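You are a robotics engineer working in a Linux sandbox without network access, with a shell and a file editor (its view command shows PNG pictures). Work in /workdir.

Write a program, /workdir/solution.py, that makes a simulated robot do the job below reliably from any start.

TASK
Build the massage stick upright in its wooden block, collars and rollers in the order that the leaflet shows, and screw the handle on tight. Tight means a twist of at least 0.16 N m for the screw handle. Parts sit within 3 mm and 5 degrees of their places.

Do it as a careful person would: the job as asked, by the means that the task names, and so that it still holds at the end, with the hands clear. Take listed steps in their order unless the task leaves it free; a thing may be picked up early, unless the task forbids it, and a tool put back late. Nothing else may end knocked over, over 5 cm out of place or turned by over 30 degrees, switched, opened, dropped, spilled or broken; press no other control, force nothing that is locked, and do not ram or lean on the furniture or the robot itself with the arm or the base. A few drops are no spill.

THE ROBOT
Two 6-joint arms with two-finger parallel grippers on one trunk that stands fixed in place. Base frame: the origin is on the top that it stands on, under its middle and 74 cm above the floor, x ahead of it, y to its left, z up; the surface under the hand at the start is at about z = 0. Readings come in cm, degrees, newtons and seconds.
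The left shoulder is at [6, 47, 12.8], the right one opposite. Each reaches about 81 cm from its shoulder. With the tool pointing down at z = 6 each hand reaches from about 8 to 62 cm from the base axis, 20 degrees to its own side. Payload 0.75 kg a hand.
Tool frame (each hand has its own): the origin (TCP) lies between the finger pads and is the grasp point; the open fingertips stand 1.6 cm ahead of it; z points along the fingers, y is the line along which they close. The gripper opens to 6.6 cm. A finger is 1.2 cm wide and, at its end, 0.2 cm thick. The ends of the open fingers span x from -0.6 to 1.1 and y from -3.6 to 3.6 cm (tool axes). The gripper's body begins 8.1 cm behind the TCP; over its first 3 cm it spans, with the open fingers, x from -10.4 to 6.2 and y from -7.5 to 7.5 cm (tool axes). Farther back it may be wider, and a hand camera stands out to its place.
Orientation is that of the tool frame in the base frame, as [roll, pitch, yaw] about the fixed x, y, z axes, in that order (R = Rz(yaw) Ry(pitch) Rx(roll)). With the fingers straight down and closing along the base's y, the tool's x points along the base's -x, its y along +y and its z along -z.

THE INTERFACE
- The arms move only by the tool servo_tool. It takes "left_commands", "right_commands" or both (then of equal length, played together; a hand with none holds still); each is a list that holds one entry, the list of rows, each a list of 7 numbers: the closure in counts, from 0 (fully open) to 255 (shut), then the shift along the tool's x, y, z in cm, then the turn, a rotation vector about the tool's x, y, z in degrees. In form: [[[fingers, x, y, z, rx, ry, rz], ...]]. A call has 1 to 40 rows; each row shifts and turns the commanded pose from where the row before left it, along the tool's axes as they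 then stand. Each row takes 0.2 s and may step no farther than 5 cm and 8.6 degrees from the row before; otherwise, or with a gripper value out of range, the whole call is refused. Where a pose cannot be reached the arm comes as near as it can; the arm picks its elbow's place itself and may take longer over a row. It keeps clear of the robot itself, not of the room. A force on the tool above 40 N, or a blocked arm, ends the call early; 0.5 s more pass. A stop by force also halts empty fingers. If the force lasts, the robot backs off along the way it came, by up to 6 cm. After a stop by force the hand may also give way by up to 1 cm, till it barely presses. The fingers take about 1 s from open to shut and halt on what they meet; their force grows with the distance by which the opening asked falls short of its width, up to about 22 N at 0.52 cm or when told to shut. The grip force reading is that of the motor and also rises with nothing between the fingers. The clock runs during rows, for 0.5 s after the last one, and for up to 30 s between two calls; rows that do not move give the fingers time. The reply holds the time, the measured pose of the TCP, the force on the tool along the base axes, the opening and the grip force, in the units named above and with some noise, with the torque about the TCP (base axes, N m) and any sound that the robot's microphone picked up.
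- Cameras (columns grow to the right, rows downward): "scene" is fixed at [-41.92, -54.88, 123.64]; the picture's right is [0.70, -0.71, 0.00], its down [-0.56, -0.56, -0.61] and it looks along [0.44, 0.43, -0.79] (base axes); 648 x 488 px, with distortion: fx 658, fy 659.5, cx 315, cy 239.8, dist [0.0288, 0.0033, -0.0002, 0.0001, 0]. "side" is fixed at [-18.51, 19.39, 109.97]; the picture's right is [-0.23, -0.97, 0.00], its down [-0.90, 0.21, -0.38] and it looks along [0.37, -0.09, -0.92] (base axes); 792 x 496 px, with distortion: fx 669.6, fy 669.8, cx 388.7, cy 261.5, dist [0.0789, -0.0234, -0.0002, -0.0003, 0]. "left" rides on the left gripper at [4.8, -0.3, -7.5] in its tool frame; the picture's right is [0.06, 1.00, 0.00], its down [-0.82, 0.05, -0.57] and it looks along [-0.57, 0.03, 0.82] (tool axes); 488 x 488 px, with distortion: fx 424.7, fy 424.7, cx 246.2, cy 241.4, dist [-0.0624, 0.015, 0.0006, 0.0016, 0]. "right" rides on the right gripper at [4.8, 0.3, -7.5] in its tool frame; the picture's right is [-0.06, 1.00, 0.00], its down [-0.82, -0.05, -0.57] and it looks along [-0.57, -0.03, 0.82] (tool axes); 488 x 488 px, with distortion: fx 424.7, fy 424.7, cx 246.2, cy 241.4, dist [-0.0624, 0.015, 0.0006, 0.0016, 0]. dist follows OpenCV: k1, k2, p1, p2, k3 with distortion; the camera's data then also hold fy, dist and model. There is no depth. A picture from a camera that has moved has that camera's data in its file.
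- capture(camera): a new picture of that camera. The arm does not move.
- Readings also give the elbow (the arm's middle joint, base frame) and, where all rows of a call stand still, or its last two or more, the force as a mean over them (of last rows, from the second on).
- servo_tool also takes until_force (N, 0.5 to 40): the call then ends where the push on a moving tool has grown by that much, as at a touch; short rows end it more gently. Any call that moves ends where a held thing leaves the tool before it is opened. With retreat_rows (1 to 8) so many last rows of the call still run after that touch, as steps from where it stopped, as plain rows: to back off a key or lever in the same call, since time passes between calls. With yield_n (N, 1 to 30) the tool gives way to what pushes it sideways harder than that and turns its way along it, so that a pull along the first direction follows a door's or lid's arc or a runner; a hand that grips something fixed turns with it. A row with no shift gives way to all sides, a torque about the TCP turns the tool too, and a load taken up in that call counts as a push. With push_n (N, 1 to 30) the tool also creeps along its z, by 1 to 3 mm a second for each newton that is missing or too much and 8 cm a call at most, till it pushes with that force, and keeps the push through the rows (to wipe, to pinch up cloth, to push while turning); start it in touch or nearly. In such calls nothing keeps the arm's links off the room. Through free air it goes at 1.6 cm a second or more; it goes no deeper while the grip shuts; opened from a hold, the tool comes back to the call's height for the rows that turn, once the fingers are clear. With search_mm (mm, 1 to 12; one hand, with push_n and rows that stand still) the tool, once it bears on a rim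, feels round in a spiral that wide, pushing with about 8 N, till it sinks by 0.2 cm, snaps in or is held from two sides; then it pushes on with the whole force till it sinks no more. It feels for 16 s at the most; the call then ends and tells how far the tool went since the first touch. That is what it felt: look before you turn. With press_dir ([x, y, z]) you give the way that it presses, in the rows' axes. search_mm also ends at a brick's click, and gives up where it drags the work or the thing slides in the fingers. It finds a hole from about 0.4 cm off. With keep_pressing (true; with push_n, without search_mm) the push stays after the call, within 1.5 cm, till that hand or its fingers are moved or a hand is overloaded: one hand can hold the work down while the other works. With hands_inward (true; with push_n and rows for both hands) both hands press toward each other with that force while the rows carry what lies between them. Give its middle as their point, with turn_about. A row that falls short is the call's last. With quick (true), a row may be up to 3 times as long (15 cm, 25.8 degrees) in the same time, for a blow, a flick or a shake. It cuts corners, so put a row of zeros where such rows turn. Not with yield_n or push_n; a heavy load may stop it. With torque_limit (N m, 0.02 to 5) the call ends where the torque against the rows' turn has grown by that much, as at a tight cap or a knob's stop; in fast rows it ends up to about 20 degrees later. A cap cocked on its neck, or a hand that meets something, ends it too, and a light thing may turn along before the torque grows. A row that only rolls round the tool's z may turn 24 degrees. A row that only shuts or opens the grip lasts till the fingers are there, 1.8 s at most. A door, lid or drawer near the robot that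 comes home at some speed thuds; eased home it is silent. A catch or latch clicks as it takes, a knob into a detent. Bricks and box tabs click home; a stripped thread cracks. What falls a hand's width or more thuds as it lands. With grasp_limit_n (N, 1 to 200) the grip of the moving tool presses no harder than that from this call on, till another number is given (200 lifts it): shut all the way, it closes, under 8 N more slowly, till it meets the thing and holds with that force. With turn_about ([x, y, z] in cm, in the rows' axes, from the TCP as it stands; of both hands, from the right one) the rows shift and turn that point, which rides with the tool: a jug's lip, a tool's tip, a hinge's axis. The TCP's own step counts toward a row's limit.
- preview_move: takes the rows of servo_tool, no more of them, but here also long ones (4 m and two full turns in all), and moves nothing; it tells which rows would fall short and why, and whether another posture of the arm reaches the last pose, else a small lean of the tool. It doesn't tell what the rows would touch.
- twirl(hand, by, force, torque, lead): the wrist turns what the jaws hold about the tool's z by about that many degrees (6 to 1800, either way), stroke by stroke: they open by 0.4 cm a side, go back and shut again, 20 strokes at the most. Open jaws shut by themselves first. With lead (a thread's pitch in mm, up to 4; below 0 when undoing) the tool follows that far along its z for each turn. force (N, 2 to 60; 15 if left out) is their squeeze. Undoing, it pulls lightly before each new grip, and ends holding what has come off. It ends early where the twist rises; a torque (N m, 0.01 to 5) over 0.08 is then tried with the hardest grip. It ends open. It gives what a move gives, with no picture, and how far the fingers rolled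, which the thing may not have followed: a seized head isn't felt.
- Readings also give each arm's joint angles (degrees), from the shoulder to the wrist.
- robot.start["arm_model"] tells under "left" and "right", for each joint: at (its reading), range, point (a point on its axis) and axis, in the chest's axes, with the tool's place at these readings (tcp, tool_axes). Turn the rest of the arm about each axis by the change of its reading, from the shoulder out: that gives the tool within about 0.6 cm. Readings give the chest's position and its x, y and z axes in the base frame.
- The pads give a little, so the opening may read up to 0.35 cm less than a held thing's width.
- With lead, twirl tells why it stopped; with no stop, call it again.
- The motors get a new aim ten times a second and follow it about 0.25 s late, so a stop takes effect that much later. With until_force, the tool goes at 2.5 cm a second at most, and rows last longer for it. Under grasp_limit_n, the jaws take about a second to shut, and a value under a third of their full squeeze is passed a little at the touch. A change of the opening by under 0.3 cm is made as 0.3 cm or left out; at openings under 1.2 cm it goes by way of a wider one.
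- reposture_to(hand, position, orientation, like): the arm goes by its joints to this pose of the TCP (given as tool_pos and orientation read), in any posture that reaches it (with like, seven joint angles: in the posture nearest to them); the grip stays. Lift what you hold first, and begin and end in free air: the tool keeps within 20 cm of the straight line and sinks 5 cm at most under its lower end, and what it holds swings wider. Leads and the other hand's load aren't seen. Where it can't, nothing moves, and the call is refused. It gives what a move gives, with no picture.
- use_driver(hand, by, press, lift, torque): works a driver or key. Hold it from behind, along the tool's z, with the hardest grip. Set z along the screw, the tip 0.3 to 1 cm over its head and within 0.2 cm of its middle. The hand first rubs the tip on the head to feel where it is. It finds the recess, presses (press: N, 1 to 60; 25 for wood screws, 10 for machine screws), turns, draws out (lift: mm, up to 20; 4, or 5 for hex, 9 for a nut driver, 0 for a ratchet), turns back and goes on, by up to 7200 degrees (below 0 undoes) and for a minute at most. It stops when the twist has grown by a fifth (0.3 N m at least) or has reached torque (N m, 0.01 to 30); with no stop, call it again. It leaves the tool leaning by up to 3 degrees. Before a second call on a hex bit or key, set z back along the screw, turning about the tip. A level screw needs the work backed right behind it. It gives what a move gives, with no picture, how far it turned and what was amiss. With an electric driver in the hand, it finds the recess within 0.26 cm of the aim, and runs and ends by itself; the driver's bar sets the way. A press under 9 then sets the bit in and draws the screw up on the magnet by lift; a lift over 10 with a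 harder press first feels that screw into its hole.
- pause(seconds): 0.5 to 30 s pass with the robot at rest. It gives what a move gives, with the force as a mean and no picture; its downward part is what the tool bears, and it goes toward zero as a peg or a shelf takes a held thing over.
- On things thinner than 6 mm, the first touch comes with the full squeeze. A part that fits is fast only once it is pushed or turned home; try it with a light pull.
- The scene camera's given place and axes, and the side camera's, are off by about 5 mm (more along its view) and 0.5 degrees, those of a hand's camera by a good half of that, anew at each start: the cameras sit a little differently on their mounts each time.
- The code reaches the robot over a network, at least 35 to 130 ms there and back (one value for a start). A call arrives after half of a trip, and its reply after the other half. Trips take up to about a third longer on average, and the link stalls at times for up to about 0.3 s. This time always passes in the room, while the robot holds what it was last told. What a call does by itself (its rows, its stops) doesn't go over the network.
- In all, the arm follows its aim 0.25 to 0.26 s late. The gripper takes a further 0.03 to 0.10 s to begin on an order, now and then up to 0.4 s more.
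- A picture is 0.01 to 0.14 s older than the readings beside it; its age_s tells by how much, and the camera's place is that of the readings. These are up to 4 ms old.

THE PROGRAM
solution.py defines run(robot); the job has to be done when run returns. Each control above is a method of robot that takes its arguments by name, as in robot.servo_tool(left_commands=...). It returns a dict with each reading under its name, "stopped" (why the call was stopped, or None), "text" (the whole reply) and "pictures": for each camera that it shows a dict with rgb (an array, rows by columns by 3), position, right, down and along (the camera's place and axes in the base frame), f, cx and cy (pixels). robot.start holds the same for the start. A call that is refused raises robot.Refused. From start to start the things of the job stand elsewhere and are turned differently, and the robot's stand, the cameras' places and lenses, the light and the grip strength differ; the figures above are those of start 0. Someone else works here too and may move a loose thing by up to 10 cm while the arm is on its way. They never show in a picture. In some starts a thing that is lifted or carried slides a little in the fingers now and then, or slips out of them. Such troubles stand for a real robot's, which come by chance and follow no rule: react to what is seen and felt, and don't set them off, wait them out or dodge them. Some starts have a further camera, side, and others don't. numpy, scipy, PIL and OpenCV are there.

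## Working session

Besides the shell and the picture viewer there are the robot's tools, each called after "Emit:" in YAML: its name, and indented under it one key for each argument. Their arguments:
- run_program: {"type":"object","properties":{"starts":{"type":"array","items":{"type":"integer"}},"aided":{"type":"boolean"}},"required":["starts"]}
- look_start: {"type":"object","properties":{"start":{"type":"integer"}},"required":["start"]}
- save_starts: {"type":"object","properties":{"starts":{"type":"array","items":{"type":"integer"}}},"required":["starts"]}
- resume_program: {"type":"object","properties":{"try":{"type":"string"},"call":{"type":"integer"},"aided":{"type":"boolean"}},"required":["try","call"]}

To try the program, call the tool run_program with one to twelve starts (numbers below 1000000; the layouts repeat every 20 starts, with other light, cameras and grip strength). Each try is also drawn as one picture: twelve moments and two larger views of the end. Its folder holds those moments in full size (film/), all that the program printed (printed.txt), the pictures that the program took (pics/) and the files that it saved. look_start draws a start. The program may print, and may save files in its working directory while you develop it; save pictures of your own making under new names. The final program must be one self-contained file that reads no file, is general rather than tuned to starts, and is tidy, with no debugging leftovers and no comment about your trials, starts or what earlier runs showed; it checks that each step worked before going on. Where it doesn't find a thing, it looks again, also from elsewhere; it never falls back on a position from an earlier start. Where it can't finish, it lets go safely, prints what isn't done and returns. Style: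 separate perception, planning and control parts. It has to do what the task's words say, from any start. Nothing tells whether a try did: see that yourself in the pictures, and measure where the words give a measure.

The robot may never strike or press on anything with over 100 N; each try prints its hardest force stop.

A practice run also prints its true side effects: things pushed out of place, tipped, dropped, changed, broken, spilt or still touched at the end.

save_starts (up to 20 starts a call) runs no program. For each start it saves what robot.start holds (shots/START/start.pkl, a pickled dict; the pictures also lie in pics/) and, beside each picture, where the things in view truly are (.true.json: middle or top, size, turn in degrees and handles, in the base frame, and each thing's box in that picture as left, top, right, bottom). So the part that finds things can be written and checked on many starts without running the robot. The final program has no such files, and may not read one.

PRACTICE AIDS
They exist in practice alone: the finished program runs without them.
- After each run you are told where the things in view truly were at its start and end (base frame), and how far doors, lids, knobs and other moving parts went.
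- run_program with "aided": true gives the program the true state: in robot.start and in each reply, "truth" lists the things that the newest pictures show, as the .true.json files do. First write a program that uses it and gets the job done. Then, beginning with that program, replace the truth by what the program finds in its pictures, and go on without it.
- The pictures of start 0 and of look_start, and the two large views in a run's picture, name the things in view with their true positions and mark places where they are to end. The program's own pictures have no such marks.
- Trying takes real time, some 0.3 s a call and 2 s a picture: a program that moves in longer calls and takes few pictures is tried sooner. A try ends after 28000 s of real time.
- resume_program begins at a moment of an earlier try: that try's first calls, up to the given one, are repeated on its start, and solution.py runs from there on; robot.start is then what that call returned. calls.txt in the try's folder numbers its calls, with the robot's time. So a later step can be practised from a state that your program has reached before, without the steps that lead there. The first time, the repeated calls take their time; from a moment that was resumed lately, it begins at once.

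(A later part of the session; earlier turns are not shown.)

```bash
cd /workdir && cat src/b_perception.py
```

```text
# ======================================================================================
# Perception
# ======================================================================================

SHAPES = {kind: [lathe(piece) for piece in pieces] for kind, pieces in PROFILES.items()}
OPEN = 6.6
# The finger on the tool's +y side, from its inner face; first the two corners of its tip.
FINGER = np.array([(0.96, 0, 1.35), (0, 0, 1.4), (-0.85, 0, -6.3), (2.6, 1.7, -5), (-2.3, 2.4, -5)])


def fingers(width):
    return [(FINGER + [0, width / 2, 0]) * [1, side, 1] for side in (-1, 1)]


def wood_colour(pictures):
    """The table's colour as one camera shows it."""
    rgb = np.vstack([picture["rgb"][::4, ::4].reshape(-1, 3) for picture in pictures]) + 4.0
    red, blue = np.log(rgb[:, 0] / rgb[:, 1]), np.log(rgb[:, 2] / rgb[:, 1])
    wood = (red > 0.18) & (red < 0.55) & (blue < -0.26) & (blue > -0.8) & (rgb[:, 1] > 40)
    if wood.mean() < 0.03:
        raise Setback("the camera does not show the table")
    return np.median(rgb[wood], 0)


def sample(image, pixels):
    """The image between its pixels; zero outside it."""
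    flat = np.asarray(pixels, np.float32).reshape(1, -1, 2)
    image = np.asarray(image, np.float32)
    runs = [cv2.remap(image, flat[:, k:k + 30000], None, cv2.INTER_LINEAR)[0] for k in range(0, flat.shape[1], 30000)]
    return np.concatenate(runs).reshape(np.shape(pixels)[:-1] + image.shape[2:])


def blobs(mask, least):
    """The pixels of each connected patch of the mask."""
    mask = cv2.morphologyEx(mask.astype(np.uint8), cv2.MORPH_OPEN, np.ones((3, 3)))
    count, labels, stats, _ = cv2.connectedComponentsWithStats(mask)
    return [np.argwhere(labels == k)[:, ::-1] for k in range(1, count) if stats[k, 4] >= least]


class View:
    """A picture with its camera's pose. Its colours are judged against the table's wood."""

    def __init__(self, picture, frame, wood):
        self.frame = frame
        self.focal = np.array([picture["f"], picture.get("fy", picture["f"])])
        self.middle = np.array([picture["cx"], picture["cy"]])
        self.dist = np.array(picture.get("dist", np.zeros(5)), float)
        self.tint = (cv2.GaussianBlur(picture["rgb"].astype(np.float32), (0, 0), 0.8) + 4) / np.float32(wood)
        r, self.grey, b = cv2.split(self.tint)
        red, blue = np.log(r / self.grey), np.log(b / self.grey)
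        self.cool = (self.grey + b - 2 * r) / (1 + self.grey)
        teal = -1.4 * red - blue > 0.35
        plain = np.where(teal, 0, 1.6 * blue - 1.2 * red)
        self.masks = {"orange": 1.6 * red - 1.8 * blue > 0.5, "teal": teal,
                      "pale": (plain > 0.45) & (self.grey > 0.55), "dark": (plain > 0.25) & (self.grey < 0.75)}
        self.clear = np.ones(r.shape, np.uint8)
        self.rgb = picture["rgb"]  #D
        self.dbg = []  #D

    @property
    def position(self):
        return self.frame[:3, 3]

    def contrast(self, colour):
        """An image in which things of that colour stand out brightly from wood."""
        if colour == "dark":
            return np.minimum(self.cool, 0.15) - np.minimum(self.grey, 1.0)
        return {"orange": -self.cool, "white": 0.3 * self.grey}.get(colour, self.cool)

    def project(self, points):
        local = (np.asarray(points, float) - self.position) @ self.frame[:3, :3]
        depth = np.maximum(local[..., 2], 0.1)
        x, y = local[..., 0] / depth, local[..., 1] / depth
        k1, k2, p1, p2, k3 = self.dist
        r = np.minimum(x * x + y * y, 2.0)
        gain = 1 + r * (k1 + r * (k2 + r * k3)) + np.clip(2 * p1 * y + 2 * p2 * x, -0.1, 0.1)
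        return np.stack([x * gain + p2 * r, y * gain + p1 * r], -1) * self.focal + self.middle

    def rays(self, pixels):
        flat = (np.asarray(pixels, float) - self.middle) / self.focal
        ideal = cv2.undistortPoints(flat.reshape(-1, 1, 2), np.eye(3), self.dist).reshape(flat.shape)
        return unit(np.concatenate([ideal, np.ones_like(ideal[..., :1])], -1)) @ self.frame[:3, :3].T

    def on_level(self, rays, height):
        return self.position + rays * (height - self.position[2]) / np.minimum(rays[..., 2:], -1e-3)

    def scale(self, point):
        """Pixels per cm at a point."""
        return self.focal[0] / max((point - self.position) @ self.frame[:3, 2], 3.0)

    def hide(self, points, margin=5):
        """Marks what lies behind a convex thing as not seen."""
        hull = cv2.convexHull(np.int32(self.project(points)))
        cv2.fillConvexPoly(self.clear, hull, 0)
        cv2.polylines(self.clear, [hull], True, 0, 2 * margin)


def share(views, colour, points):
    """For each point, the share of the views seeing it in which it has that colour."""
    hits, seen = 0.0, 0.3
    for view in views:
        both = sample(np.dstack([view.masks[colour] & view.clear, view.clear]), view.project(points))
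        hits, seen = hits + both[..., 0], seen + both[..., 1]
    return hits / seen


def outline(view, part, count=90):
    """Points of the part that lie on its silhouette, and the outward normals there in the picture."""
    pieces = [carry(pose(part.centre, basis(part.axis)), piece) for piece in SHAPES[part.kind]]
    hulls = [piece[cv2.convexHull(np.float32(view.project(piece)), returnPoints=False)[:, 0]] for piece in pieces]
    points, normals = [], []
    for hull in hulls:
        loop = np.vstack([hull, hull[:1]])
        length = np.r_[0, np.cumsum(norm(np.cross(np.diff(loop, axis=0), unit(hull - view.position))))]
        before, here, after = (np.column_stack([np.interp((np.arange(count) + lead) / count * length[-1], length, c)
                                                for c in loop.T]) for lead in (0.1, 0.5, 0.9))
        keep = np.ones(count, bool)
        for other in (np.float32(view.project(other)) for other in hulls if other is not hull):
            keep &= [cv2.pointPolygonTest(other, tuple(pixel), False) < 0 for pixel in view.project(here)]
        points.append(here[keep])
        normals.append((unit(view.project(after) - view.project(before))[:, ::-1] * [1, -1])[keep])
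    return np.vstack(points), np.vstack(normals)


def find_edges(layers, starts, normals, reach):
    """Along each normal, the steepest fall of the first layer that has the second on its inner side."""
    steps = np.arange(-reach - 3, reach + 2.01, 0.5)
    value, inside, clear = np.moveaxis(sample(layers, starts[:, None] + normals[:, None] * steps[:, None]), 2, 0)
    fall = value[:, 2:-6] - value[:, 8:]
    merit = fall * (inside[:, :-8] > 0.4) * (clear[:, 8:] > 0.9) * (1 - 0.3 * (steps[5:-3] / reach) ** 2)
    lines, best = np.arange(len(starts)), np.argmax(merit[:, 1:-1], 1) + 1
    before, at, after = (fall[lines, best + k] for k in (-1, 0, 1))
    shift = np.clip(0.5 * (after - before) / np.maximum(2 * at - before - after, 1e-6), -1, 1)
    return starts + normals * (steps[5:-3][best] + 0.5 * shift)[:, None], merit[lines, best] > 0.06


def fit_part(view, part, turns=(), reach=0.7, colour=None, needed=0.35):
    """Moves a part, and turns it about the given axes, till its silhouette lies on the picture's edges.

    The quality of the result is the share of its visible outline on which edges were found; at
    least the needed share of the outline counts as visible.
    """
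    own = COLOUR[part.kind]
    layers = np.float32(np.dstack([view.contrast(colour or own), view.masks[own] & view.clear, view.clear]))
    turns = np.reshape(turns, (-1, 3))
    for span in (reach, 0.6 * reach, 0.25, 0.15):
        points, normals = outline(view, part)
        pixels, scale = view.project(points), view.scale(part.centre)
        visible = sample(view.clear, pixels + 2 * normals) > 0.9
        edges, found = find_edges(layers, pixels, normals, max(2, round(span * scale)))
        found &= visible
        if found.sum() < 18:
            return Part(part.kind, part.centre, part.axis, 0.0)
        points, normals, edges, centre = points[found], normals[found], edges[found], part.centre
        slack = 0.4 + scale * {"knobbly": 0.08, "handle": 0.03, "foot": 0.03}.get(part.kind, 0.012)

        def motion(x):
            return shifted(pivoted(np.eye(4), rotation(x[3:] @ turns), centre), x[:3])

        def misfit(x):
            return np.sum((view.project(carry(motion(x), points)) - edges) * normals, 1) / slack

        x = least_squares(lambda x: np.r_[misfit(x), 0.3 * x[:3], 0.1 * x[3:]], np.zeros(3 + len(turns)),
                          loss="soft_l1" if span == reach else "cauchy", ftol=1e-4).x
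        part = part.moved(motion(x))
    part.quality = np.sum(np.abs(misfit(x)) < 2) / max(visible.sum(), needed * len(visible))
    view.dbg.append((edges, view.project(outline(view, part)[0])))  #D
    return part


def has_bore(view, part):
    face = part.centre + HALF[part.kind] * UP
    ring = sample(view.grey, view.project(face + lathe([(0, 1.05)], 12)))
    return sample(view.grey, view.project(face + lathe([(-0.15, 0.2)], 6))).min() < 0.8 * np.median(ring)


def find_parts(view, kinds=RINGS + ("handle",), tolerance=0.08):
    """The parts on the table. Their distance, judged by their size, may be off by that share."""
    found = []
    for kind in kinds:
        for pixels in blobs(view.masks[COLOUR[kind]] & view.clear, 150):
            spots = view.on_level(view.rays(pixels[::1 + len(pixels) // 1500]), min(HALF[kind], RADIUS[kind]))
            spread, ways = np.linalg.eigh(np.cov(spots.T))
            width, length = 4 * np.sqrt(np.abs(spread[1:]))
            centre = spots.mean(0)
            if kind == "handle":
                axes = [ways[:, 2], -ways[:, 2]] if 2.2 < width < 7 and 7 < length < 16 else []
            else:
                axes = [UP, ways[:, 1], ways[:, 2]] if 0.6 < width / RADIUS[kind] and length < 4 * RADIUS[kind] else []
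            fits = []
            for axis in axes:
                part = fit_part(view, Part(kind, centre, axis), () if axis is UP else UP, needed=0.9)
                height = abs(part.centre[2] - part.rest) - (PLATE_TOP if part.centre[2] > part.rest else 0)
                plausible = has_bore(view, part) if part.upright else part.quality > (0.7 if kind == "handle" else 0.85)
                if plausible and part.quality > 0.6 and height < tolerance * view.position[2]:
                    fits.append(part)
                    if part.upright:
                        break
            found += sorted(fits, key=lambda fit: fit.quality)[-1:]
    return found


def find_foot(views, spots):
    """Among spots on the table, the one where a slim dark post stands in every view."""
    def merit(spots):
        post = share(views, "dark", spots[:, None] + [(0, 0, 5.5), (0, 0, 7.2), (0, 0, 9.0)]).min(1)
        return post - share(views, "dark", spots[:, None] + lathe([(6.5, 4.5)], 6)).mean(1)

    merits = merit(spots)
    if merits.max() < 0.35:
        return None
    rough = Part("foot", spots[np.argmax(merits)] + (STACK_FOOT - HALF["foot"]) * UP, UP)
    fits = [(view, fit_part(view, rough, reach=1.2)) for view in views]
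    places = [view.on_level(unit(fit.centre - view.position), rough.centre[2]) for view, fit in fits if fit.quality > 0.5]
    log('foot', merits.max(), rough.centre, [round(f.quality, 2) for _, f in fits])  #D
    return Part("foot", np.median(places, 0), UP) if places else None


def find_plate(views, foot):
    """The pose of the block's square plate, from the edges that surround the foot."""
    side = grid([PLATE_HALF - 0.4, PLATE_HALF + 0.7], np.arange(-5, 5.1), [PLATE_TOP]).reshape(2, -1, 3)

    def contrast(angle):
        rim = np.stack([side @ about(2, angle + 90 * k).T for k in range(4)], 1) + foot.centre * FLAT
        total = 0.0
        for view in views:
            pixels = view.project(rim)
            inner, outer = sample(view.grey / view.tint[..., 0], pixels)
            total += np.sum(np.where(np.abs(inner - outer) < 0.2, inner - outer, 0) * sample(view.clear, pixels).min(0))
        return total

    return pose(foot.centre * FLAT, about(2, max(np.arange(0, 90, 3.0), key=contrast)))


def page_points(places, spots):
    """Spots (across, up) of the leaflet's page for each place (x, y of its lower edge, facing)."""
    across, up = np.transpose(spots)
    lean = np.radians(PAGE_LEAN)
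    local = np.column_stack([-np.where(up > 0, up * np.sin(lean), up), across, np.maximum(up, 0) * np.cos(lean)])
    return local @ np.swapaxes(about(2, places[..., 2]), -1, -2) + (places * FLAT)[..., None, :]


def find_leaflet(views, places):
    """The place at which the page is pale and the table along its lower edge and beside it is not."""
    def merit(places, gap):
        edge = PAGE_WIDTH / 2
        inner, outer = (np.vstack([grid(np.linspace(-18, 18, 8), [way * gap]),
                                   grid([way * gap - edge, edge - way * gap], [2, 5, 8, 11])]) for way in (1, -1))
        pale = share(views, "pale", page_points(places, np.vstack([inner, outer, grid([-10, 0, 10], [12, 22])])))
        return (pale[:, :16].mean(1) - pale[:, 16:32].mean(1)) * pale[:, 32:].mean(1)

    middles = share(views, "pale", page_points(places, [(-12, 4), (12, 4), (0, 20)])).min(1)
    places = places[np.argsort(-middles)[:4000]]
    for gap, step in ((3.0, 1.0), (1.5, 0.4), (0.6, 0.15), (0.3, 0.0)):
        merits = merit(places, gap)
        best = places[np.argmax(merits)]
        places = best + grid(*[np.arange(-4, 5)] * 3) * step * [1, 1, 2]
    log('leaflet', best, merits.max())  #D
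    return best if merits.max() > 0.2 else None


def read_panel(view, place, middle):
    """The roller that the panel round that spot of the page adds, or None where the view does not show it."""
    window = view.project(page_points(place, middle + grid(*[np.linspace(-2.4, 2.4, 25)] * 2))).reshape(25, 25, 2)
    paper = sample(view.masks["pale"] & view.clear, window)
    if sample(view.clear, window).min() < 0.5 or paper[:, [0, -1]].mean() < 0.9:
        return None
    patch = sample(view.tint, window)
    patch = cv2.blur(patch / np.percentile(patch, 75, axis=(0, 1)), (7, 7)).reshape(-1, 3)
    red, green, _ = patch[np.argmin(patch.sum(1))]
    log('panel', middle, red, green)  #D
    if not 0.15 < green < 0.68:
        return None
    return "knobbly" if red > 1.28 * green else "ribbed" if red < 0.83 * green else "smooth"


def find_stud(views, guess):
    """The rod's bright tip, as the point near the guess at which every view shows a small bright disc."""
    def disc(radius, size):
        mask = np.float32(np.clip(radius + 0.5 - norm(grid(*[np.arange(-size, size + 1)] * 2)), 0, 1))
        return mask.reshape(2 * size + 1, -1)

    responses = []
    for view in views:
        scale = view.scale(guess)
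        tip, thread, around = (disc(r * scale, round(0.75 * scale)) for r in (0.32, 0.5, 0.75))
        kernel = tip / tip.sum() - (around - thread) / (around - thread).sum()
        responses.append(cv2.filter2D(np.sqrt(view.tint[..., 2]), -1, kernel) * cv2.erode(view.clear, np.uint8(thread)))
    best = guess
    for step, count in ((0.08, 32), (0.02, 8)):
        points = best + step * grid(*[np.arange(-count, count + 1)] * 2, np.arange(-12, 13, 1.5))
        merits = np.prod([np.maximum(sample(image, view.project(points)), 0) for image, view in zip(responses, views)], 0)
        best = points[np.argmax(merits)]
    log('stud', best, merits.max() ** (1 / len(views)))  #D
    return best if merits.max() ** (1 / len(views)) > 0.2 else None


def find_stud_by_collar(views, guess, stack_top):
    """The rod's tip, from the white collar that lies round it on the full stack."""
    drop = (STUD_TOP - stack_top + HALF["collar"]) * UP
    places = []
    for view in views:
        spots = guess - drop + grid(*[np.arange(-2, 2.1, 0.25)] * 2, [0])
        brightness = sample(view.tint[..., 2] * view.clear, view.project(spots[:, None] + lathe([(0.5, 1.15)], 12)))
        fit = fit_part(view, Part("collar", spots[np.argmax(brightness.mean(1))], UP), reach=0.4, colour="white")
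        log('    collar', fit, truth_error(fit))  #D
        if fit.quality > 0.6 and abs(fit.centre[2] + drop[2] - STUD_TOP) < 1.0:
            places.append(fit.centre + drop)
    return np.mean(places, 0) if places else None


def lies_on_stack(view, place):
    """Whether a view from the side shows the ring at that place of the rod."""
    fit = fit_part(view, place, reach=0.9, colour="white" if place.kind == "collar" else None)
    sight = fit.centre - view.position
    centre = view.position + sight * norm((place.centre - view.position) * FLAT) / norm(sight * FLAT)
    face = share([view], COLOUR[place.kind], centre + lathe([(HALF[place.kind], RADIUS[place.kind] - 0.45)], 16))
    log('    on stack', fit.quality, centre - place.centre, face.mean() * 1.3)  #D
    return abs(centre[2] - place.centre[2]) < 0.7 and face.mean() > 0.5


def find_fingertips(views):
    """The pixels of the two open fingers' foremost corners, from what is dark in all of the views."""
    dark = np.percentile([view.grey - view.cool for view in views], 75, axis=0) < 0.65
    height, width = dark.shape
    tips = []
    for side in (1, -1):
        patches = [p for p in blobs(dark, height * width // 50) if side * (p[:, 0].mean() - width / 2) < 0]
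        if not patches:
            raise Setback("the camera does not show its fingers")
        pixels = max(patches, key=len)
        tips.append(pixels[np.argmax(pixels @ [0.7 * side, -1])])
    return np.array(tips)


class Calibration:
    """Where an arm's tool and camera truly are, given what its motors read."""

    # Expected sizes of: joint offsets, joint sag under load, the camera's shift and turn on its mount.
    SPREAD = np.array([1.5, 1.5, 1.5, 4, 3, 3, 1e-3, 0.1, 0.2, 1, 1, 1e-3, 0.3, 0.3, 0.3, 0.4, 0.4, 0.4])

    def __init__(self, chain, mount):
        self.chain, self.nominal = chain, mount
        self.errors = np.zeros(len(self.SPREAD))
        self.tip_rays = None
        self.sightings = []

    @property
    def mount(self):
        return pose(self.errors[12:15]) @ self.nominal @ pose(np.zeros(3), rotation(self.errors[15:]))

    def true(self, read):
        return read + self.errors[:6] - self.errors[6:12] * self.chain.load(read)

    def read(self, true):
        return 2 * true - self.true(true)

    def camera(self, read):
        return self.chain.tool(self.true(read)) @ self.mount

    def note(self, read, view, parts):
        self.sightings += [(read, carry(np.linalg.inv(view.frame), part.centre), RINGS.index(part.kind))
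                           for part in parts if part.kind in RINGS and part.upright and part.quality > 0.75]

    def set_tips(self, rays):
        """Places the camera on its mount by the directions in which it sees the fingertips."""
        def misfit(errors):
            self.errors = errors
            return self.own_misfit()

        self.tip_rays = rays
        self.errors = least_squares(misfit, 0 * self.errors).x

    def own_misfit(self):
        tips = carry(np.linalg.inv(self.mount), [finger[0] for finger in fingers(OPEN)])
        return np.r_[self.errors / self.SPREAD, np.ravel(unit(tips) - self.tip_rays) / 0.004]


def calibrate(calibrations, radii):
    """Adjusts the arms till each ring lies on the table, and at one place, in all its sightings.

    Sightings closer together than a radius count as one ring; the radii are tried in turn.
    """
    reads = [np.array([sighting[0] for sighting in c.sightings]).reshape(-1, 6) for c in calibrations]
    if sum(map(len, reads)) < 6:
        raise Setback("too few of the parts are in sight")
    local, kinds = (np.array([sighting[k] for c in calibrations for sighting in c.sightings]) for k in (1, 2))
    rest, noise = np.array([HALF[kind] for kind in RINGS])[kinds], 0.04 + 0.0015 * norm(local)

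    def landed(x):
        for c, errors in zip(calibrations, np.split(x[len(RINGS):], len(calibrations))):
            c.errors = errors * c.SPREAD
        cameras = np.concatenate([c.camera(read) for c, read in zip(calibrations, reads)])
        sights = np.einsum("nij,nj->ni", cameras[:, :3, :3], local)
        stretch = (rest - cameras[:, 2, 3]) / sights[:, 2]
        return cameras[:, :2, 3] + sights[:, :2] * stretch[:, None], stretch - 1 - 0.015 * x[kinds]

    def misfit(x):
        spots, stretch = landed(x)
        seen = np.r_[np.ravel((spots - mean @ spots) / noise[:, None]), stretch / 0.012]
        tamed = np.sign(seen) * 2 * np.sqrt(np.log1p(seen ** 2 / 4))
        return np.concatenate([tamed, x[:len(RINGS)]] + [c.own_misfit() for c in calibrations])

    x = np.concatenate([np.zeros(len(RINGS))] + [c.errors / c.SPREAD for c in calibrations])
    for radius in radii:
        spots = landed(x)[0]
        mean = ((norm(spots[:, None] - spots) <= radius) & (kinds[:, None] == kinds)) / noise ** 2
        mean /= mean.sum(1, keepdims=True)
        x = least_squares(misfit, x, ftol=1e-4).x
    landed(x)
    spots, stretch = landed(x)  #D
    log('calib', len(kinds), 'size', 0.015 * x[:4] * 100, 'xy med/90', np.percentile(norm(spots - mean @ spots), [50, 90]), 'range%', 100 * np.median(np.abs(stretch)))  #D
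    for c in calibrations: log('   ', c.errors)  #D
```

```bash
cd /workdir && cat src/c_planning.py
```

```text
# ======================================================================================
# Planning
# ======================================================================================

# Balls (x, y, z, radius) in the tool frame: one finger from its inner face, and the rest of the hand.
FINGER_BALLS = np.array([(0.5, 0.15, 0.9, 0.55), (0.3, 0.4, -0.6, 0.9), (0.1, 0.8, -2.4, 1.4), (0, 1.1, -4.6, 2.0)])
HAND_BALLS = np.array([(-8.9, 0, -11.6, 3.0), (-5.5, 0, -12.5, 2.2), (4.9, 0, -8, 1.6), (-1, 0, -12, 3.2),
                       (-0.7, 0, -16, 3.5), (0, 0, -20, 4.5)] + [(-0.5, y, -8.3, 2.2) for y in (-5.5, -2, 2, 5.5)])
PAD = np.array([0.3, 0.0, 0.6])
APPROACH = 9.0


def from_segment(points, a, b):
    along = np.clip(np.sum((points - a) * (b - a), -1) / np.maximum(norm(b - a) ** 2, 1e-9), 0, 1)
    return norm(points - a - along[..., None] * (b - a))


def capsule(a, b, radius):
    return lambda points: from_segment(points, np.asarray(a, float), np.asarray(b, float)) - radius


def outside(gaps):
    return norm(np.maximum(gaps, 0)) + np.minimum(gaps.max(-1), 0)


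def drum(centre, radius, top):
    return lambda points: outside(np.stack([norm((points - centre) * FLAT) - radius, points[..., 2] - top], -1))


def box(frame, half):
    return lambda points: outside(np.abs((points - frame[:3, 3]) @ frame[:3, :3]) - half)


def distance(obstacles, points):
    return np.min([obstacle(points) for obstacle in obstacles], 0)


def opening(kind):
    return 2 * RADIUS[kind] + 2.0


def backed(tool, length):
    return tool @ pose([0.0, 0.0, -length])


class Scene:
    """What is known of the things on the table."""

    def __init__(self, shoulders):
        self.fixtures = [drum(np.zeros(3), 4.8, 6.0), capsule((0, 0, 6), (0, 0, 9), 3.6),
                         capsule((0, 0, 8), (-15, 0, 55), 2.4), capsule((-11, -5, 66), (-11, 5, 66), 8.0)]
        for shoulder in shoulders:
            self.fixtures += [drum(shoulder, 10.6, 0.8), drum(shoulder, 6.3, 9.0), drum(shoulder, 5.0, 16.0),
                              box(pose(shoulder * FLAT - [14, 0, 0]), (6.5, 5.5, 6.5))]
        self.parts, self.stack = [], []
        self.foot = self.plate = self.stud = self.leaflet = None

    @property
    def rod_axis(self):
        return unit(self.stud - self.foot.centre)

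    @property
    def stack_top(self):
        return STACK_FOOT + sum(2 * HALF[kind] for kind in self.stack)

    def on_rod(self, height):
        return self.stud + (height - STUD_TOP) * self.rod_axis

    def stick(self):
        return [capsule(self.foot.centre, self.on_rod(STUD_TOP - 0.6), 1.0),
                capsule(self.foot.centre, self.on_rod(self.stack_top - 1.2), 2.3)]

    def obstacles(self, without=None):
        """Everything to keep clear of, without one part or without the "stick"."""
        found = list(self.fixtures)
        for part in self.parts:
            if part is not without:
                reach = max(HALF[part.kind] - 1.2, 0) * part.axis
                found.append(drum(part.centre, RADIUS[part.kind], part.centre[2] + part.rest) if part.upright
                             else capsule(part.centre - reach, part.centre + reach, 2.2))
        if self.foot is not None:
            found += [box(self.plate, (PLATE_HALF, PLATE_HALF, PLATE_TOP)),
                      drum(self.foot.centre, SOCKET_RADIUS, SOCKET_TOP)] + (self.stick() if without != "stick" else [])
        if self.leaflet is not None:
            facing = about(2, self.leaflet[2])
            middle, top = page_points(self.leaflet, [(0, PAGE_HEIGHT / 2), (0, PAGE_HEIGHT)])
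            found += [box(pose(middle, facing @ about(1, -PAGE_LEAN)), (0.6, PAGE_WIDTH / 2, PAGE_HEIGHT / 2)),
                      box(pose(self.leaflet * FLAT - EASEL_DEPTH / 2 * facing[:, 0], facing),
                          (EASEL_DEPTH / 2, PAGE_WIDTH / 2, 0.6)),
                      box(pose(top * FLAT - 2 * facing[:, 0], facing), (3.0, PAGE_WIDTH / 2, top[2]))]
        return found

    def take_in(self, view, seen):
        """Drops the parts in whose place the view shows bare wood, and adds those that it shows."""
        coloured = np.any(list(view.masks.values()), 0) | (view.clear == 0)

        def gone(part):
            return sample(~coloured, view.project(part.centre + lathe([(0, 1.0)], 8))).mean() > 0.7

        self.parts = [part for part in self.parts if not gone(part)]
        seen = [part for part in seen if self.stick()[1](np.linspace(view.position, part.centre, 40)).min() > -0.5]
        for part in sorted(seen, key=lambda part: part.quality):
            level = PLATE_TOP * (np.abs(carry(np.linalg.inv(self.plate), part.centre)[:2]).max() < PLATE_HALF)
            part = Part(part.kind, view.on_level(unit(part.centre - view.position), level + part.rest),
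                        part.axis, part.quality)
            rivals = [other for other in self.parts if norm(other.centre - part.centre) < 2.8]
            if distance(self.fixtures, part.centre + 1.5 * UP) > 0 and all(r.quality < part.quality + 0.15 for r in rivals):
                self.parts = [other for other in self.parts if other not in rivals] + [part]
        return seen


class Planner:
    """Chooses postures and paths for an arm. An arm has a chain, a calibration, a posture and a load."""

    def __init__(self, scene, arms):
        self.scene, self.arms = scene, arms
        self.random = np.random.default_rng(0)

    @staticmethod
    def balls(arm, q, load, width=OPEN):
        """The centres and radii of balls that cover the hand, its load and the arm, for each posture."""
        local = [HAND_BALLS] + [(FINGER_BALLS + [0, width / 2, 0, 0]) * [1, side, 1, 1] for side in (-1, 1)]
        if load is not None:
            reach = max(HALF[load.kind] - 1.2, 0)
            local += [[np.r_[load.centre + t * load.axis, RADIUS[load.kind] + 0.3] for t in np.linspace(-reach, reach, 4)]]
        local = np.vstack(local)
        elbow, wrist, tool, _ = arm.chain.links(q)
        links = [elbow + t * (wrist - elbow) for t in (0, 0.17, 0.34, 0.5, 0.67, 0.84)]
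        links += [elbow + t * (arm.chain.shoulder - elbow) for t in (0.17, 0.34, 0.5)]
        hand = local[:, :3] @ np.swapaxes(tool[:, :3, :3], 1, 2) + tool[:, None, :3, 3]
        return np.hstack([hand, np.stack(links, 1)]), np.r_[local[:, 3], 6, 4.5, 4, 3.5, 3.5, 3.5, 6, 5, 4]

    def surroundings(self, arm, without=None):
        other = self.other(arm)
        centres, radii = self.balls(other, other.posture[None], other.load)
        return self.scene.obstacles(without) + [lambda points: (norm(points[..., None, :] - centres[0]) - radii).min(-1)]

    def other(self, arm):
        return self.arms[1 - self.arms.index(arm)]

    def clearance(self, arm, q, load=None, without=None, floor=None):
        """The least gap between the arm and anything else, for each posture."""
        part = without if isinstance(without, Part) else load
        centres, radii = self.balls(arm, q, load, opening(part.kind) if part else OPEN)
        gaps = distance(self.surroundings(arm, without), centres) - radii
        if floor is not None:
            gaps[:, :-3] = np.minimum(gaps, centres[..., 2] - radii - floor)[:, :-3]
        elbow, wrist = centres[:, -9], centres[:, 5]
        upper_arm = from_segment(centres[:, :-9], arm.chain.shoulder, elbow[:, None]) - radii[:-9] - 2.5
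        forearm = 2 * (from_segment(centres[:, 0], elbow, wrist) - 5.8)
        return np.min([gaps.min(1), upper_arm.min(1), forearm], 0)

    def ranked(self, arm, options, load=None, without=None, least=0.4):
        """Of the options (lists of tool poses), those the arm can take up, as (merit, option), the best first."""
        fit = []
        for option in options:
            q = np.array([arm.chain.solve(tool) for tool in option])
            slack = arm.chain.slack(arm.calibration.read(q))
            if slack > 4 and np.abs(np.diff(q, axis=0)).max(initial=0) < 100:
                gap = self.clearance(arm, q, load, without).min()
                if gap > least:
                    effort = np.abs(q[0] - arm.posture).max() / 400 + np.abs(q[:, 3]).max() / 300
                    fit.append((1.5 * np.sqrt(min(gap, 4.0)) + min(slack, 24) / 12 - effort, option))
        return sorted(fit, key=lambda entry: -entry[0])

    def path(self, arm, goal):
        """The corners of a free path in joint space, found in a roadmap whose edges are checked on demand."""
        chain, start = arm.chain, arm.posture
        floor = 0.0 if self.scene.foot is not None and self.scene.leaflet is not None else STUD_TOP
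        levers = np.radians([40, 45, 35, 15, 18, 6])
        ends = np.array([start, goal])
        end_gaps = self.clearance(arm, ends, arm.load, floor=floor) - 0.3

        def free(q):
            wanted = np.minimum(3.0, (end_gaps + 0.15 * norm((q[:, None] - ends) * levers)).min(1))
            ahead = chain.tool(q)[:, 0, 3]
            return (self.clearance(arm, q, arm.load, floor=floor) > wanted) & (ahead < 52) & (ahead > -14)

        lifted = [chain.solve(shifted(chain.tool(q), rise * UP)) for q in ends for rise in (4, 9, 16, 26)]
        tucked = [np.r_[q[0], -25, 100, q[3:]] for q in ends]
        between = start + self.random.random((200, 1)) * (goal - start)
        nodes = np.vstack([lifted, tucked, between + self.random.normal(size=(200, 6)) * [22, 22, 25, 15, 18, 25]])
        nodes = np.vstack([ends, nodes[free(nodes) & [chain.slack(q) > 8 for q in nodes]]])
        cost = norm((nodes[:, None] - nodes) * levers) + 3.0
        while True:
            before = dijkstra(cost, indices=0, return_predecessors=True)[1]
            if before[1] < 0:
                raise Setback("there is no free way for the arm")
            route = [1]
            while route[0]:
                route.insert(0, before[route[0]])
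            for a, b in zip(route, route[1:]):
                if not free(np.linspace(nodes[a], nodes[b], int(cost[a, b] / 1.5))).all():
                    cost[a, b] = cost[b, a] = 0
                    break
            else:
                return nodes[route]

    def lookouts(self, arm, points, ranges, dips, azimuths=range(0, 360, 15)):
        """Tool poses from which the hand's camera has the points in plain sight, the best first."""
        target, obstacles, options = np.mean(points, 0), self.surroundings(arm), []
        for length, dip, azimuth in grid(ranges, dips, azimuths):
            axes = about(2, azimuth - 90) @ about(0, -90 - dip)
            eye = target - length * axes[:, 2]
            sights = np.linspace(eye + 0 * np.asarray(points), points + 5 * unit(eye - points), 14)
            if distance(obstacles, sights).min() > 0.5:
                cameras = [pose(eye, axes @ about(2, roll)) for roll in (0, 180)]
                options += [[camera @ np.linalg.inv(arm.calibration.mount)] for camera in cameras]
        return [option[0] for _, option in self.ranked(arm, options, arm.load, least=3.0)]

    def grasps(self, arm, part, for_mounting=True):
        """Ways to take a part, as (merit, pose). For mounting, the camera gets to look down its axis."""
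        if part.upright:
            angles = grid(range(0, 360, 10), (36, 26) if for_mounting else (30, 0, -30))
        else:
            sides = (0,) if for_mounting and part.kind == "handle" else (0, 180)
            angles = [(heading(part.axis) + side + skew, tilt) for side in sides for skew in (0, -9, 9)
                      for tilt in ((-30,) if for_mounting else (-30, -15, 0, 15, 30))]
        options = []
        for azimuth, tilt in angles:
            axes = hand_axes(azimuth, tilt)
            tool = pose(part.centre - (part.kind == "handle") * part.axis - axes @ PAD, axes)
            low = carry(tool, FINGER[:2])[:, 2].min() - (part.centre[2] - part.rest)
            tool = backed(tool, max(0.3 - low, 0) / -axes[2, 2])
            options.append([backed(tool, APPROACH), backed(tool, 3.0), shifted(tool, 5 * UP), tool])
        found = [(merit - (0 if part.upright else 8 * abs(option[-1][:3, 1] @ part.axis)), option[-1])
                 for merit, option in self.ranked(arm, options, without=part)]
        return sorted(found, key=lambda entry: -entry[0])

    def over_rod(self, load, azimuth, height):
        """The tool pose that holds the load in line with the rod, its mouth at that height."""
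        ahead = unit(UP - load.axis[2] * load.axis)
        axes = swing(UP, self.scene.rod_axis) @ about(2, azimuth) @ [ahead, np.cross(load.axis, ahead), load.axis]
        return pose(self.scene.on_rod(height) - axes @ load.mouth, axes)

    def beside_rod(self, arm, load, azimuth):
        """Two tool poses from which the camera sees the rod's tip past the load."""
        tool = self.over_rod(load, azimuth, STUD_TOP + 2.5)
        camera = tool @ arm.calibration.mount
        aims = [(x, -0.42, 1) for x in (-0.19, 0.19)] if load.axis[2] < -0.68 else [(x, 0.41, 1) for x in (-0.07, 0.07)]
        offset = self.scene.stud - camera[:3, 3]
        return [shifted(tool, offset - ray * offset[2] / ray[2]) for ray in np.array(aims) @ camera[:3, :3].T]

    def mountings(self, arm, load):
        """Azimuths from which the load can go on the rod, as (merit, azimuth); the handle needs room to turn."""
        options = []
        for azimuth in heading(self.scene.stud - arm.chain.shoulder) + np.arange(-90, 91, 5):
            turns = (0, 20, 40) if load.kind == "handle" else (0,)
            options.append(self.beside_rod(arm, load, azimuth) + [self.over_rod(load, azimuth, STUD_TOP + 2)]
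                           + [self.over_rod(load, azimuth - turn, STUD_TOP - 2) for turn in turns])
        return [(merit, heading(option[2][:3, 2])) for merit, option in self.ranked(arm, options, load, "stick", 1.5)]

    def fetchings(self, kind):
        """The ways to bring a part of that kind straight to the rod, as (merit, arm, part, grasp)."""
        found = []
        for arm, part in itertools.product(self.arms, [part for part in self.scene.parts if part.kind == kind]):
            best = {}
            for merit, grasp in self.grasps(arm, part):
                tilt = round(grasp[2, 2], 2)
                if tilt not in best:
                    best[tilt] = self.mountings(arm, as_load(part, grasp))[:1]
                found += [(merit + 0.5 * ease, arm, part, grasp) for ease, _ in best[tilt]]
        return sorted(found, key=lambda entry: -entry[0])

    def set_downs(self, arm, load, level):
        """Tool poses that lay the load where it is easy to fetch, given one that lays it on the table."""
        spots = grid(np.arange(8, 38, 3), np.arange(-30, 31, 3), [0])
        room = np.minimum(distance(self.scene.obstacles(), spots), 9) - 0.04 * norm(spots - [24, 0, 0])
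        lying, known = load.moved(level), self.scene.parts
        for spot in spots[np.argsort(-room)[:40:2]]:
            start = shifted(level, spot + lying.rest * UP - lying.centre)
            tools = [pivoted(start, about(2, turn), spot) for turn in range(0, 360, 30)]
            for _, (_, tool) in self.ranked(arm, [[shifted(tool, 6 * UP), tool] for tool in tools], load, least=1.5):
                self.scene.parts = [load.moved(tool)]
                easy = any(way[0] > 6 for way in self.fetchings(load.kind))
                self.scene.parts = known
                if easy:
                    yield tool

    def stroke(self, arm, load, azimuth):
        """The widest range of azimuths round the given one through which the hand can turn the handle."""
        def end(step):
            reached = azimuth
            while abs(reached - azimuth) < 100 and self.ranked(
                    arm, [[self.over_rod(load, a, STUD_TOP - 1) for a in (reached, reached + 2 * step)]],
                    without="stick", least=2.0):
                reached += step
            return reached

        first, last = end(4), end(-4)
        spare = max(first - last - 100, 0) / 2
        return first - spare, last + spare

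    def holds(self, arm):
        """Ways to hold the rod's own handle from the side, each as a pose before it and the pose at it."""
        options = []
        for azimuth, tilt in grid(range(0, 360, 10), (-75, -62)):
            tool = backed(pose(self.scene.foot.centre - 0.4 * UP, hand_axes(azimuth, tilt)), 0.2)
            options.append([backed(tool, 7.0), tool])
        return [option for _, option in self.ranked(arm, options, without="stick", least=0.3)]


def as_load(part, tool):
    """The part in the tool's frame; a ring's axis is taken to point to the camera's side."""
    load = part.moved(np.linalg.inv(tool))
    if load.kind != "handle" and load.axis @ [1, 0, -1] < 0:
        load.axis = -load.axis
    return load
```

```bash
cd /workdir && cat src/d_control.py src/e_task.py
```

```text
# ======================================================================================
# Control
# ======================================================================================

SHUT = 255


def closure_for(width):
    return round(SHUT * (1 - width / OPEN))


def camera_pose(picture):
    axes = np.column_stack([picture[name] for name in ("right", "down", "along")])
    return pose(picture["position"], Rotation.from_matrix(axes).as_matrix())


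class Arm:
    """One arm, moved by where its tool truly is. Every move is told as a step from the measured pose."""

    def __init__(self, robot, side):
        self.robot, self.side, self.reply = robot, side, robot.start
        self.chain = Chain(robot.start["arm_model"][side], robot.start["chest position"])
        self.calibration = Calibration(self.chain, np.linalg.inv(self.measured) @ camera_pose(self.picture()))
        self.closure, self.load, self.wood = 0, None, None

    def reading(self, name):
        return np.array(self.reply[f"{self.side}_{name}"], float)

    @property
    def measured(self):
        return pose(self.reading("tool_pos"), Rotation.from_euler("xyz", self.reading("orientation"), True).as_matrix())

    @property
    def posture(self):
        return self.calibration.true(self.chain.solve(self.measured))

    @property
    def tool(self):
        return self.chain.tool(self.posture)

    def picture(self):
        return self.robot.capture(camera=self.side)["pictures"][self.side]

    def read_at(self, picture):
        return self.chain.solve(camera_pose(picture) @ np.linalg.inv(self.calibration.nominal))

    def view(self, picture):
        view = View(picture, self.calibration.camera(self.read_at(picture)), self.wood)
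        view.tool = view.frame @ np.linalg.inv(self.calibration.mount)
        for finger in fingers(self.reading("grip_width") + 0.1 * (self.closure == SHUT)):
            view.hide(carry(view.tool, finger))
        seen_view(view)  #D
        return view

    def play(self, postures, **options):
        """Runs through the postures, one a row. Gives why the arm was stopped, or None."""
        tools = [self.measured] + list(self.chain.tool(self.calibration.read(np.array(postures))))
        steps = [np.linalg.inv(a) @ b for a, b in zip(tools, tools[1:])]
        rows = [[self.closure] + np.r_[step[:3, 3], rotation_vector(step[:3, :3])].round(3).tolist() for step in steps]
        for first in range(0, len(rows), 40):
            try:
                self.reply = self.robot.servo_tool(**{f"{self.side}_commands": [rows[first:first + 40]]}, **options)
            except self.robot.Refused as refusal:
                raise Setback(f"a move was refused: {refusal}") from refusal
            if self.reply["stopped"]:
                return self.reply["stopped"]
        return None

    def rows(self, posture_at, step, turn):
        """Postures along a way from 0 to 1, so close that no row shifts or turns the tool too far."""
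        count = 1
        while True:
            postures = np.array([posture_at(t) for t in np.linspace(0, 1, count + 1)])
            tools = self.chain.tool(postures)
            turns = norm(rotation_vector(np.swapaxes(tools[:-1, :3, :3], 1, 2) @ tools[1:, :3, :3]))
            excess = max(norm(np.diff(tools[:, :3, 3], axis=0)).max() / step, turns.max() / turn)
            if excess <= 1:
                return list(postures[1:])
            count = int(count * excess) + 1

    def sweep(self, corners):
        """Runs through the corners of a path in joint space."""
        postures = [q for a, b in zip(corners, corners[1:]) for q in self.rows(lambda t: a + t * (b - a), 3.0, 7.5)]
        self.expect_free(self.play(postures))

    def rise(self, height):
        """Leans back till the hand is that high."""
        goal = self.posture
        while self.chain.tool(goal)[2, 3] < height and goal[1] > -45:
            goal = goal - [0, 1, 0.3 * np.sign(goal[2] - 50), 0, 0.5 * np.sign(goal[4] - 100), 0]
        self.sweep([self.posture, goal])

    def line(self, goal, step=2.0):
        start = self.tool
        shift, turn = goal[:3, 3] - start[:3, 3], rotation_vector(goal[:3, :3] @ start[:3, :3].T)
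        self.expect_free(self.play(self.rows(
            lambda t: self.chain.solve(pose(start[:3, 3] + t * shift, rotation(t * turn) @ start[:3, :3])), step, 6.0)))

    def arc(self, centre, axis, angle, pace, **options):
        start = self.tool
        return self.play(self.rows(lambda t: self.chain.solve(pivoted(start, rotation(t * angle * axis), centre)),
                                   2.0, pace), **options)

    def expect_free(self, stopped):
        if stopped:
            raise Setback(f"the {self.side} arm was stopped: {stopped}")

    def miss(self, goal):
        return goal[:3, 3] - self.tool[:3, 3]

    def settle(self, goal, tolerance, tries=4):
        """Goes to the pose and steps on by what is missing, as the joints' friction holds the arm back."""
        for _ in range(tries):
            if norm(self.miss(goal)) < tolerance and norm(rotation_vector(goal[:3, :3].T @ self.tool[:3, :3])) < 2:
                break
            self.line(goal)
            log('      settle', self.miss(goal), self.chain.solve(goal) - self.posture)  #D

    def creep(self, goal, way, step, patience=1.3):
        """Closes in on the pose in short steps along a line. Gives how far short of it the arm was held up."""
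        lag = 0.0
        while (left := self.miss(goal) @ way) > 0.08 and lag < patience:
            stride = min(step, left + 0.04)
            self.line(shifted(goal, (stride - left) * way), 0.3)
            lag = max(lag + stride - (left - self.miss(goal) @ way), 0)
            log('      creep', self.miss(goal) - (self.miss(goal) @ way) * way, round(self.miss(goal) @ way, 2), 'lag', round(lag, 2), self.reading('force'), self.chain.solve(goal) - self.posture)  #D
        return left

    def grip(self, closure, **options):
        self.closure = closure
        self.play([self.posture] * 3, **options)
        return self.reading("grip_width")

    def grips(self, kind):
        return self.closure == SHUT and -0.7 < self.reading("grip_width") - 2 * RADIUS[kind] < 0.25


# ======================================================================================
# The job
# ======================================================================================

# Where the right hand looks over the table from, as x, y, azimuth and tilt; the left mirrors it.
SURVEY = [(26, -32, 5, 35), (18, -26, -10, 60), (18, -14, 20, 65), (14, -10, 60, 25), (22, -2, 100, 50),
          (26, -12, 140, 20), (9, -6, 120, 35), (9, -26, 150, 30), (12, -18, 200, 10)]
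SURVEY_HEIGHT = 36.0


class Job:
    def __init__(self, robot):
        self.arms = [Arm(robot, side) for side in ("left", "right")]
        self.scene = Scene([arm.chain.shoulder for arm in self.arms])
        self.planner = Planner(self.scene, self.arms)
        self.overview, self.order, self.tight = [], None, False
        self.failed_grasps = []

    # ---------------------------------------------------------------- getting about

    def travel(self, arm, goal):
        for _ in range(2):
            arm.sweep(self.planner.path(arm, arm.chain.solve(goal)))
            log('    travel', arm.side, goal[:3, 3], arm.chain.solve(goal).round(), 'miss', arm.miss(goal))  #D
            if norm(arm.miss(goal)) < 3.0:
                return
        raise Setback(f"the {arm.side} arm did not get where it was sent")

    def park(self, arm):
        posture = np.array([-30 * np.sign(arm.chain.shoulder[1]), -22, 85, 0, 100, 0.0])
        if np.abs(arm.posture - posture).max() > 8:
            self.travel(arm, arm.chain.tool(posture))

    # ---------------------------------------------------------------- looking

    def look(self, arm):
        picture = arm.picture()
        view = arm.view(picture)
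        parts = self.scene.take_in(view, find_parts(view))
        arm.calibration.note(arm.read_at(picture), view, parts)
        return view

    def tour(self, shift=0.0):
        """Pictures of the whole table, taken from above everything that stands on it."""
        pictures = []
        for arm in self.arms:
            self.park(self.planner.other(arm))
            side = -np.sign(arm.chain.shoulder[1])
            for x, y, azimuth, tilt in SURVEY:
                self.travel(arm, pose([x + shift, side * y, SURVEY_HEIGHT], hand_axes(side * azimuth, tilt)))
                pictures.append((arm, arm.picture()))
        return pictures

    def calibrate(self, pictures):
        for arm in self.arms:
            own = [picture for taker, picture in pictures if taker is arm]
            arm.wood = wood_colour(own)
            views = [arm.view(picture) for picture in own]
            arm.calibration.set_tips(views[0].rays(find_fingertips(views)) @ views[0].frame[:3, :3])
            for picture in own:
                view = arm.view(picture)
                arm.calibration.note(arm.read_at(picture), view, find_parts(view, RINGS, 0.15))
        calibrate([arm.calibration for arm in self.arms], (0, 4, 2.5, 1.2))

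    def map_out(self, pictures):
        scene, views = self.scene, [arm.view(picture) for arm, picture in pictures]
        spots = grid(np.arange(-5, 50, 0.8), np.arange(-45, 45, 0.8), [0])
        foot = find_foot(views, spots[distance(scene.fixtures, spots) > 3])
        leaflet = find_leaflet(views, grid(range(10, 60, 3), range(-51, 52, 3), range(120, 241, 10)))
        if foot is None or leaflet is None:
            raise Setback("the block or the leaflet is not in sight")
        scene.foot, scene.plate, scene.leaflet = foot, find_plate(views, foot), leaflet
        scene.stud, scene.parts = foot.centre * FLAT + STUD_TOP * UP, []
        for view in views:
            scene.take_in(view, find_parts(view))
        self.overview = views
        check_scene(scene)  #D

    def survey(self, attempt):
        pictures = self.tour(2.0 * attempt)
        self.calibrate(pictures)
        self.map_out(pictures)
        self.read_order()

    def read_order(self):
        """Reads the leaflet's panels; each has to read the same in two views."""
        place, views, rollers = self.scene.leaflet, list(self.overview), []
        for middle in ROLLER_PANELS:
            point = page_points(place, [middle])
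            lookouts = ((arm, tool) for arm in sorted(self.arms, key=lambda arm: norm(arm.chain.shoulder - point[0]))
                        for tool in self.planner.lookouts(arm, point, (36,), (35, 55), place[2] + np.arange(140, 221, 20))[:4])
            while True:
                votes = [read_panel(view, place, middle) for view in views]
                second, first = sorted(RINGS, key=votes.count)[-2:]
                if votes.count(first) >= votes.count(second) + 2:
                    break
                arm, tool = next(lookouts, (None, None))
                if arm is None:
                    raise Setback("the leaflet could not be read")
                self.travel(arm, tool)
                views.append(self.look(arm))
            rollers.append(first)
        self.order = ["collar"] + rollers + ["collar"]

    def watch(self, arm):
        """Looks at the stick from the side, and notes where its foot now stands."""
        scene = self.scene
        away = heading(scene.foot.centre - arm.chain.shoulder)
        points = [scene.on_rod(height) for height in (7, 14, 21, 28)]
        for tool in self.planner.lookouts(arm, points, (34,), (30,), away + np.arange(-60, 61, 10))[:6:2]:
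            self.travel(arm, tool)
            view = self.look(arm)
            fit = fit_part(view, scene.foot, reach=1.2)
            log('    watch', fit)  #D
            if fit.quality > 0.45:
                shift = view.on_level(unit(fit.centre - view.position), scene.foot.centre[2]) - scene.foot.centre
                scene.foot, scene.plate = scene.foot.moved(pose(shift)), shifted(scene.plate, shift)
                yield view

    # ---------------------------------------------------------------- taking a part

    def pick(self, arm, part, grasp):
        self.failed_grasps.append(grasp)
        self.travel(arm, backed(grasp, APPROACH))
        for standoff in (APPROACH, 3.0):
            arm.settle(backed(grasp, standoff), 0.15 * standoff)
            view = self.look(arm)
            fit = fit_part(view, part, () if part.upright else UP)
            centre = view.on_level(unit(fit.centre - view.position), part.centre[2])
            log('    pick', fit, centre - part.centre)  #D
            if fit.quality < 0.6 or norm(centre - part.centre) > 1.2 or norm(fit.centre - centre) > 1.5:
                self.scene.parts = [other for other in self.scene.parts if other is not part]
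                raise Setback(f"the {part.kind} is no longer where it was")
            grasp = shifted(pivoted(grasp, swing(part.axis, fit.axis), part.centre), centre - part.centre)
            part = Part(part.kind, centre, fit.axis)
        arm.closure = closure_for(opening(part.kind))
        arm.creep(grasp, grasp[:3, 2], 0.7)
        arm.grip(SHUT)
        log('    grip', arm.reading('grip_width'))  #D
        if not arm.grips(part.kind):
            arm.grip(0)
            arm.line(backed(arm.tool, APPROACH))
            self.look(arm)
            raise Setback(f"the fingers missed the {part.kind}")
        self.failed_grasps.pop()
        self.scene.parts = [other for other in self.scene.parts if norm(other.centre - part.centre) > 2.0]
        arm.load = as_load(part, arm.tool)
        arm.load.centre[1], arm.load.axis = 0.0, unit(arm.load.axis * [1, 0, 1])
        arm.line(shifted(arm.tool, 6 * UP))

    def put_down(self, arm, level):
        tool = next(self.planner.set_downs(arm, arm.load, level), None)
        if tool is None:
            raise Setback(f"there is no room to put the {arm.load.kind} down")
        self.travel(arm, shifted(tool, 6 * UP))
        arm.settle(shifted(tool, 2.5 * UP), 0.5)
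        arm.creep(tool, -UP, 0.5)
        part = arm.load.moved(tool)
        self.scene.parts.append(Part(part.kind, part.centre, UP if part.upright else unit(part.axis * FLAT)))
        self.release(arm)
        self.look(arm)

    @staticmethod
    def release(arm):
        arm.grip(0)
        arm.load = None
        arm.line(backed(arm.tool, APPROACH))

    def untried(self, grasp):
        return all(np.abs((grasp - other) * [5, 5, 5, 1]).max() > 1.2 for other in self.failed_grasps)

    def fetch(self, kind):
        """Gets a part of that kind into a hand that can mount it. One that lies badly is laid better first."""
        if not any(part.kind == kind for part in self.scene.parts):
            self.map_out(self.tour(self.planner.random.uniform(-2, 4)))
        for _ in range(2):
            for _, arm, part, grasp in self.planner.fetchings(kind):
                if self.untried(grasp):
                    log('  fetch', arm.side, part, _)  #D
                    self.pick(arm, part, grasp)
                    return arm
            for arm in self.arms:
                self.park(arm)
        ways = [(merit, arm, part, grasp) for arm in self.arms for part in self.scene.parts if part.kind == kind
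                for merit, grasp in self.planner.grasps(arm, part, for_mounting=False) if self.untried(grasp)]
        if not ways:
            self.failed_grasps = []
            raise Setback(f"no {kind} is in sight and in reach")
        _, arm, part, grasp = max(ways, key=lambda way: way[0])
        self.pick(arm, part, grasp)
        self.put_down(arm, grasp)
        raise Setback(f"the {kind} had to be laid elsewhere")

    # ---------------------------------------------------------------- onto the rod

    @staticmethod
    def check_load(arm, view):
        """Measures where the load sits in the fingers."""
        load = arm.load.moved(view.tool)
        fit = fit_part(view, load, basis(load.axis).T[:2] if load.kind == "handle" else ())
        log('    load', fit.moved(np.linalg.inv(view.tool)), 'was', arm.load.centre, truth_error(fit))  #D
        if fit.quality < 0.5 or not arm.grips(load.kind):
            raise Setback(f"the {load.kind} does not sit well in the fingers")
        arm.load = fit.moved(np.linalg.inv(view.tool))

    def line_up(self, arm, attempt):
        """Finds the rod's tip from two sides and brings the load over it. Gives the hand's azimuth."""
        scene, planner = self.scene, self.planner
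        mountings = planner.mountings(arm, arm.load)
        if not mountings:
            raise Setback("the rod is out of reach")
        azimuth = mountings[2 * attempt % len(mountings)][1]
        views = []
        for tool in planner.beside_rod(arm, arm.load, azimuth):
            if not views:
                self.travel(arm, shifted(tool, UP))
            arm.settle(tool, 0.4)
            views.append(arm.view(arm.picture()))
            self.check_load(arm, views[-1])
        if arm.load.kind == "handle":
            stud = find_stud_by_collar(views, scene.stud, scene.stack_top)
        else:
            stud = find_stud(views, scene.stud * FLAT + STUD_TOP * UP)
        if stud is None:
            raise Setback("the rod's tip is not in sight")
        scene.stud = stud
        arm.settle(planner.over_rod(arm.load, azimuth, STUD_TOP + 1.8), 0.3)
        arm.creep(planner.over_rod(arm.load, azimuth, STUD_TOP + 0.5), -scene.rod_axis, 0.35)
        arm.settle(planner.over_rod(arm.load, azimuth, STUD_TOP + 0.4), 0.1 if arm.load.kind == "handle" else 0.18, 8)
        return azimuth

    def thread(self, kind, attempt):
        """Puts a ring on the rod and checks that it came to lie on the stack."""
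        scene = self.scene
        arm = next((arm for arm in self.arms if arm.load), None) or self.fetch(kind)
        azimuth = self.line_up(arm, attempt)
        height = max(scene.stack_top + 0.5, STUD_TOP - 4)
        short = arm.creep(self.planner.over_rod(arm.load, azimuth, height), -scene.rod_axis, 0.5)
        if height + short > STUD_TOP - 0.9:
            arm.settle(shifted(arm.tool, 3 * UP), 0.5)
            raise Setback(f"the {kind} did not go onto the rod")
        self.release(arm)
        calibrate([arm.calibration for arm in self.arms], (1.0,))
        place = Part(kind, scene.on_rod(scene.stack_top + HALF[kind]), scene.rod_axis)
        for view in self.watch(arm):
            if lies_on_stack(view, place):
                scene.stack.append(kind)
                return
        raise Setback(f"the {kind} is not in its place")

    def seat_handle(self, attempt):
        scene = self.scene
        arm = next((arm for arm in self.arms if arm.load), None) or self.fetch("handle")
        azimuth = self.line_up(arm, attempt)
        log('   over', truth_of('handle'), truth_of('rod'))  #D
        short = arm.creep(self.planner.over_rod(arm.load, azimuth, STUD_TOP - 1.2), -scene.rod_axis, 0.25, 0.7)
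        self.check_load(arm, arm.view(arm.picture()))
        log('   seated?', short, truth_of('handle'), truth_of('rod'))  #D

    # ---------------------------------------------------------------- the whole

    def recover(self):
        """After a setback, opens a hand that has lost its load."""
        for arm in self.arms:
            if arm.load and not arm.grips(arm.load.kind):
                arm.load = None
                arm.grip(0)

    def persist(self, step, tries):
        for attempt in range(tries):
            try:
                return step(attempt)
            except Setback as setback:
                log('SETBACK', setback)  #D
                if attempt == tries - 1:
                    raise
                self.recover()

    def build(self):
        for arm in self.arms:
            arm.rise(SURVEY_HEIGHT)
        self.persist(self.survey, 3)
        for kind in self.order:
            log('RING', kind)  #D
            self.persist(lambda attempt: self.thread(kind, attempt), 6)
        self.persist(self.seat_handle, 4)


def run(robot):
    job = Job(robot)
    try:
        job.build()
    except Setback as setback:
        print("Not done:", setback)
```

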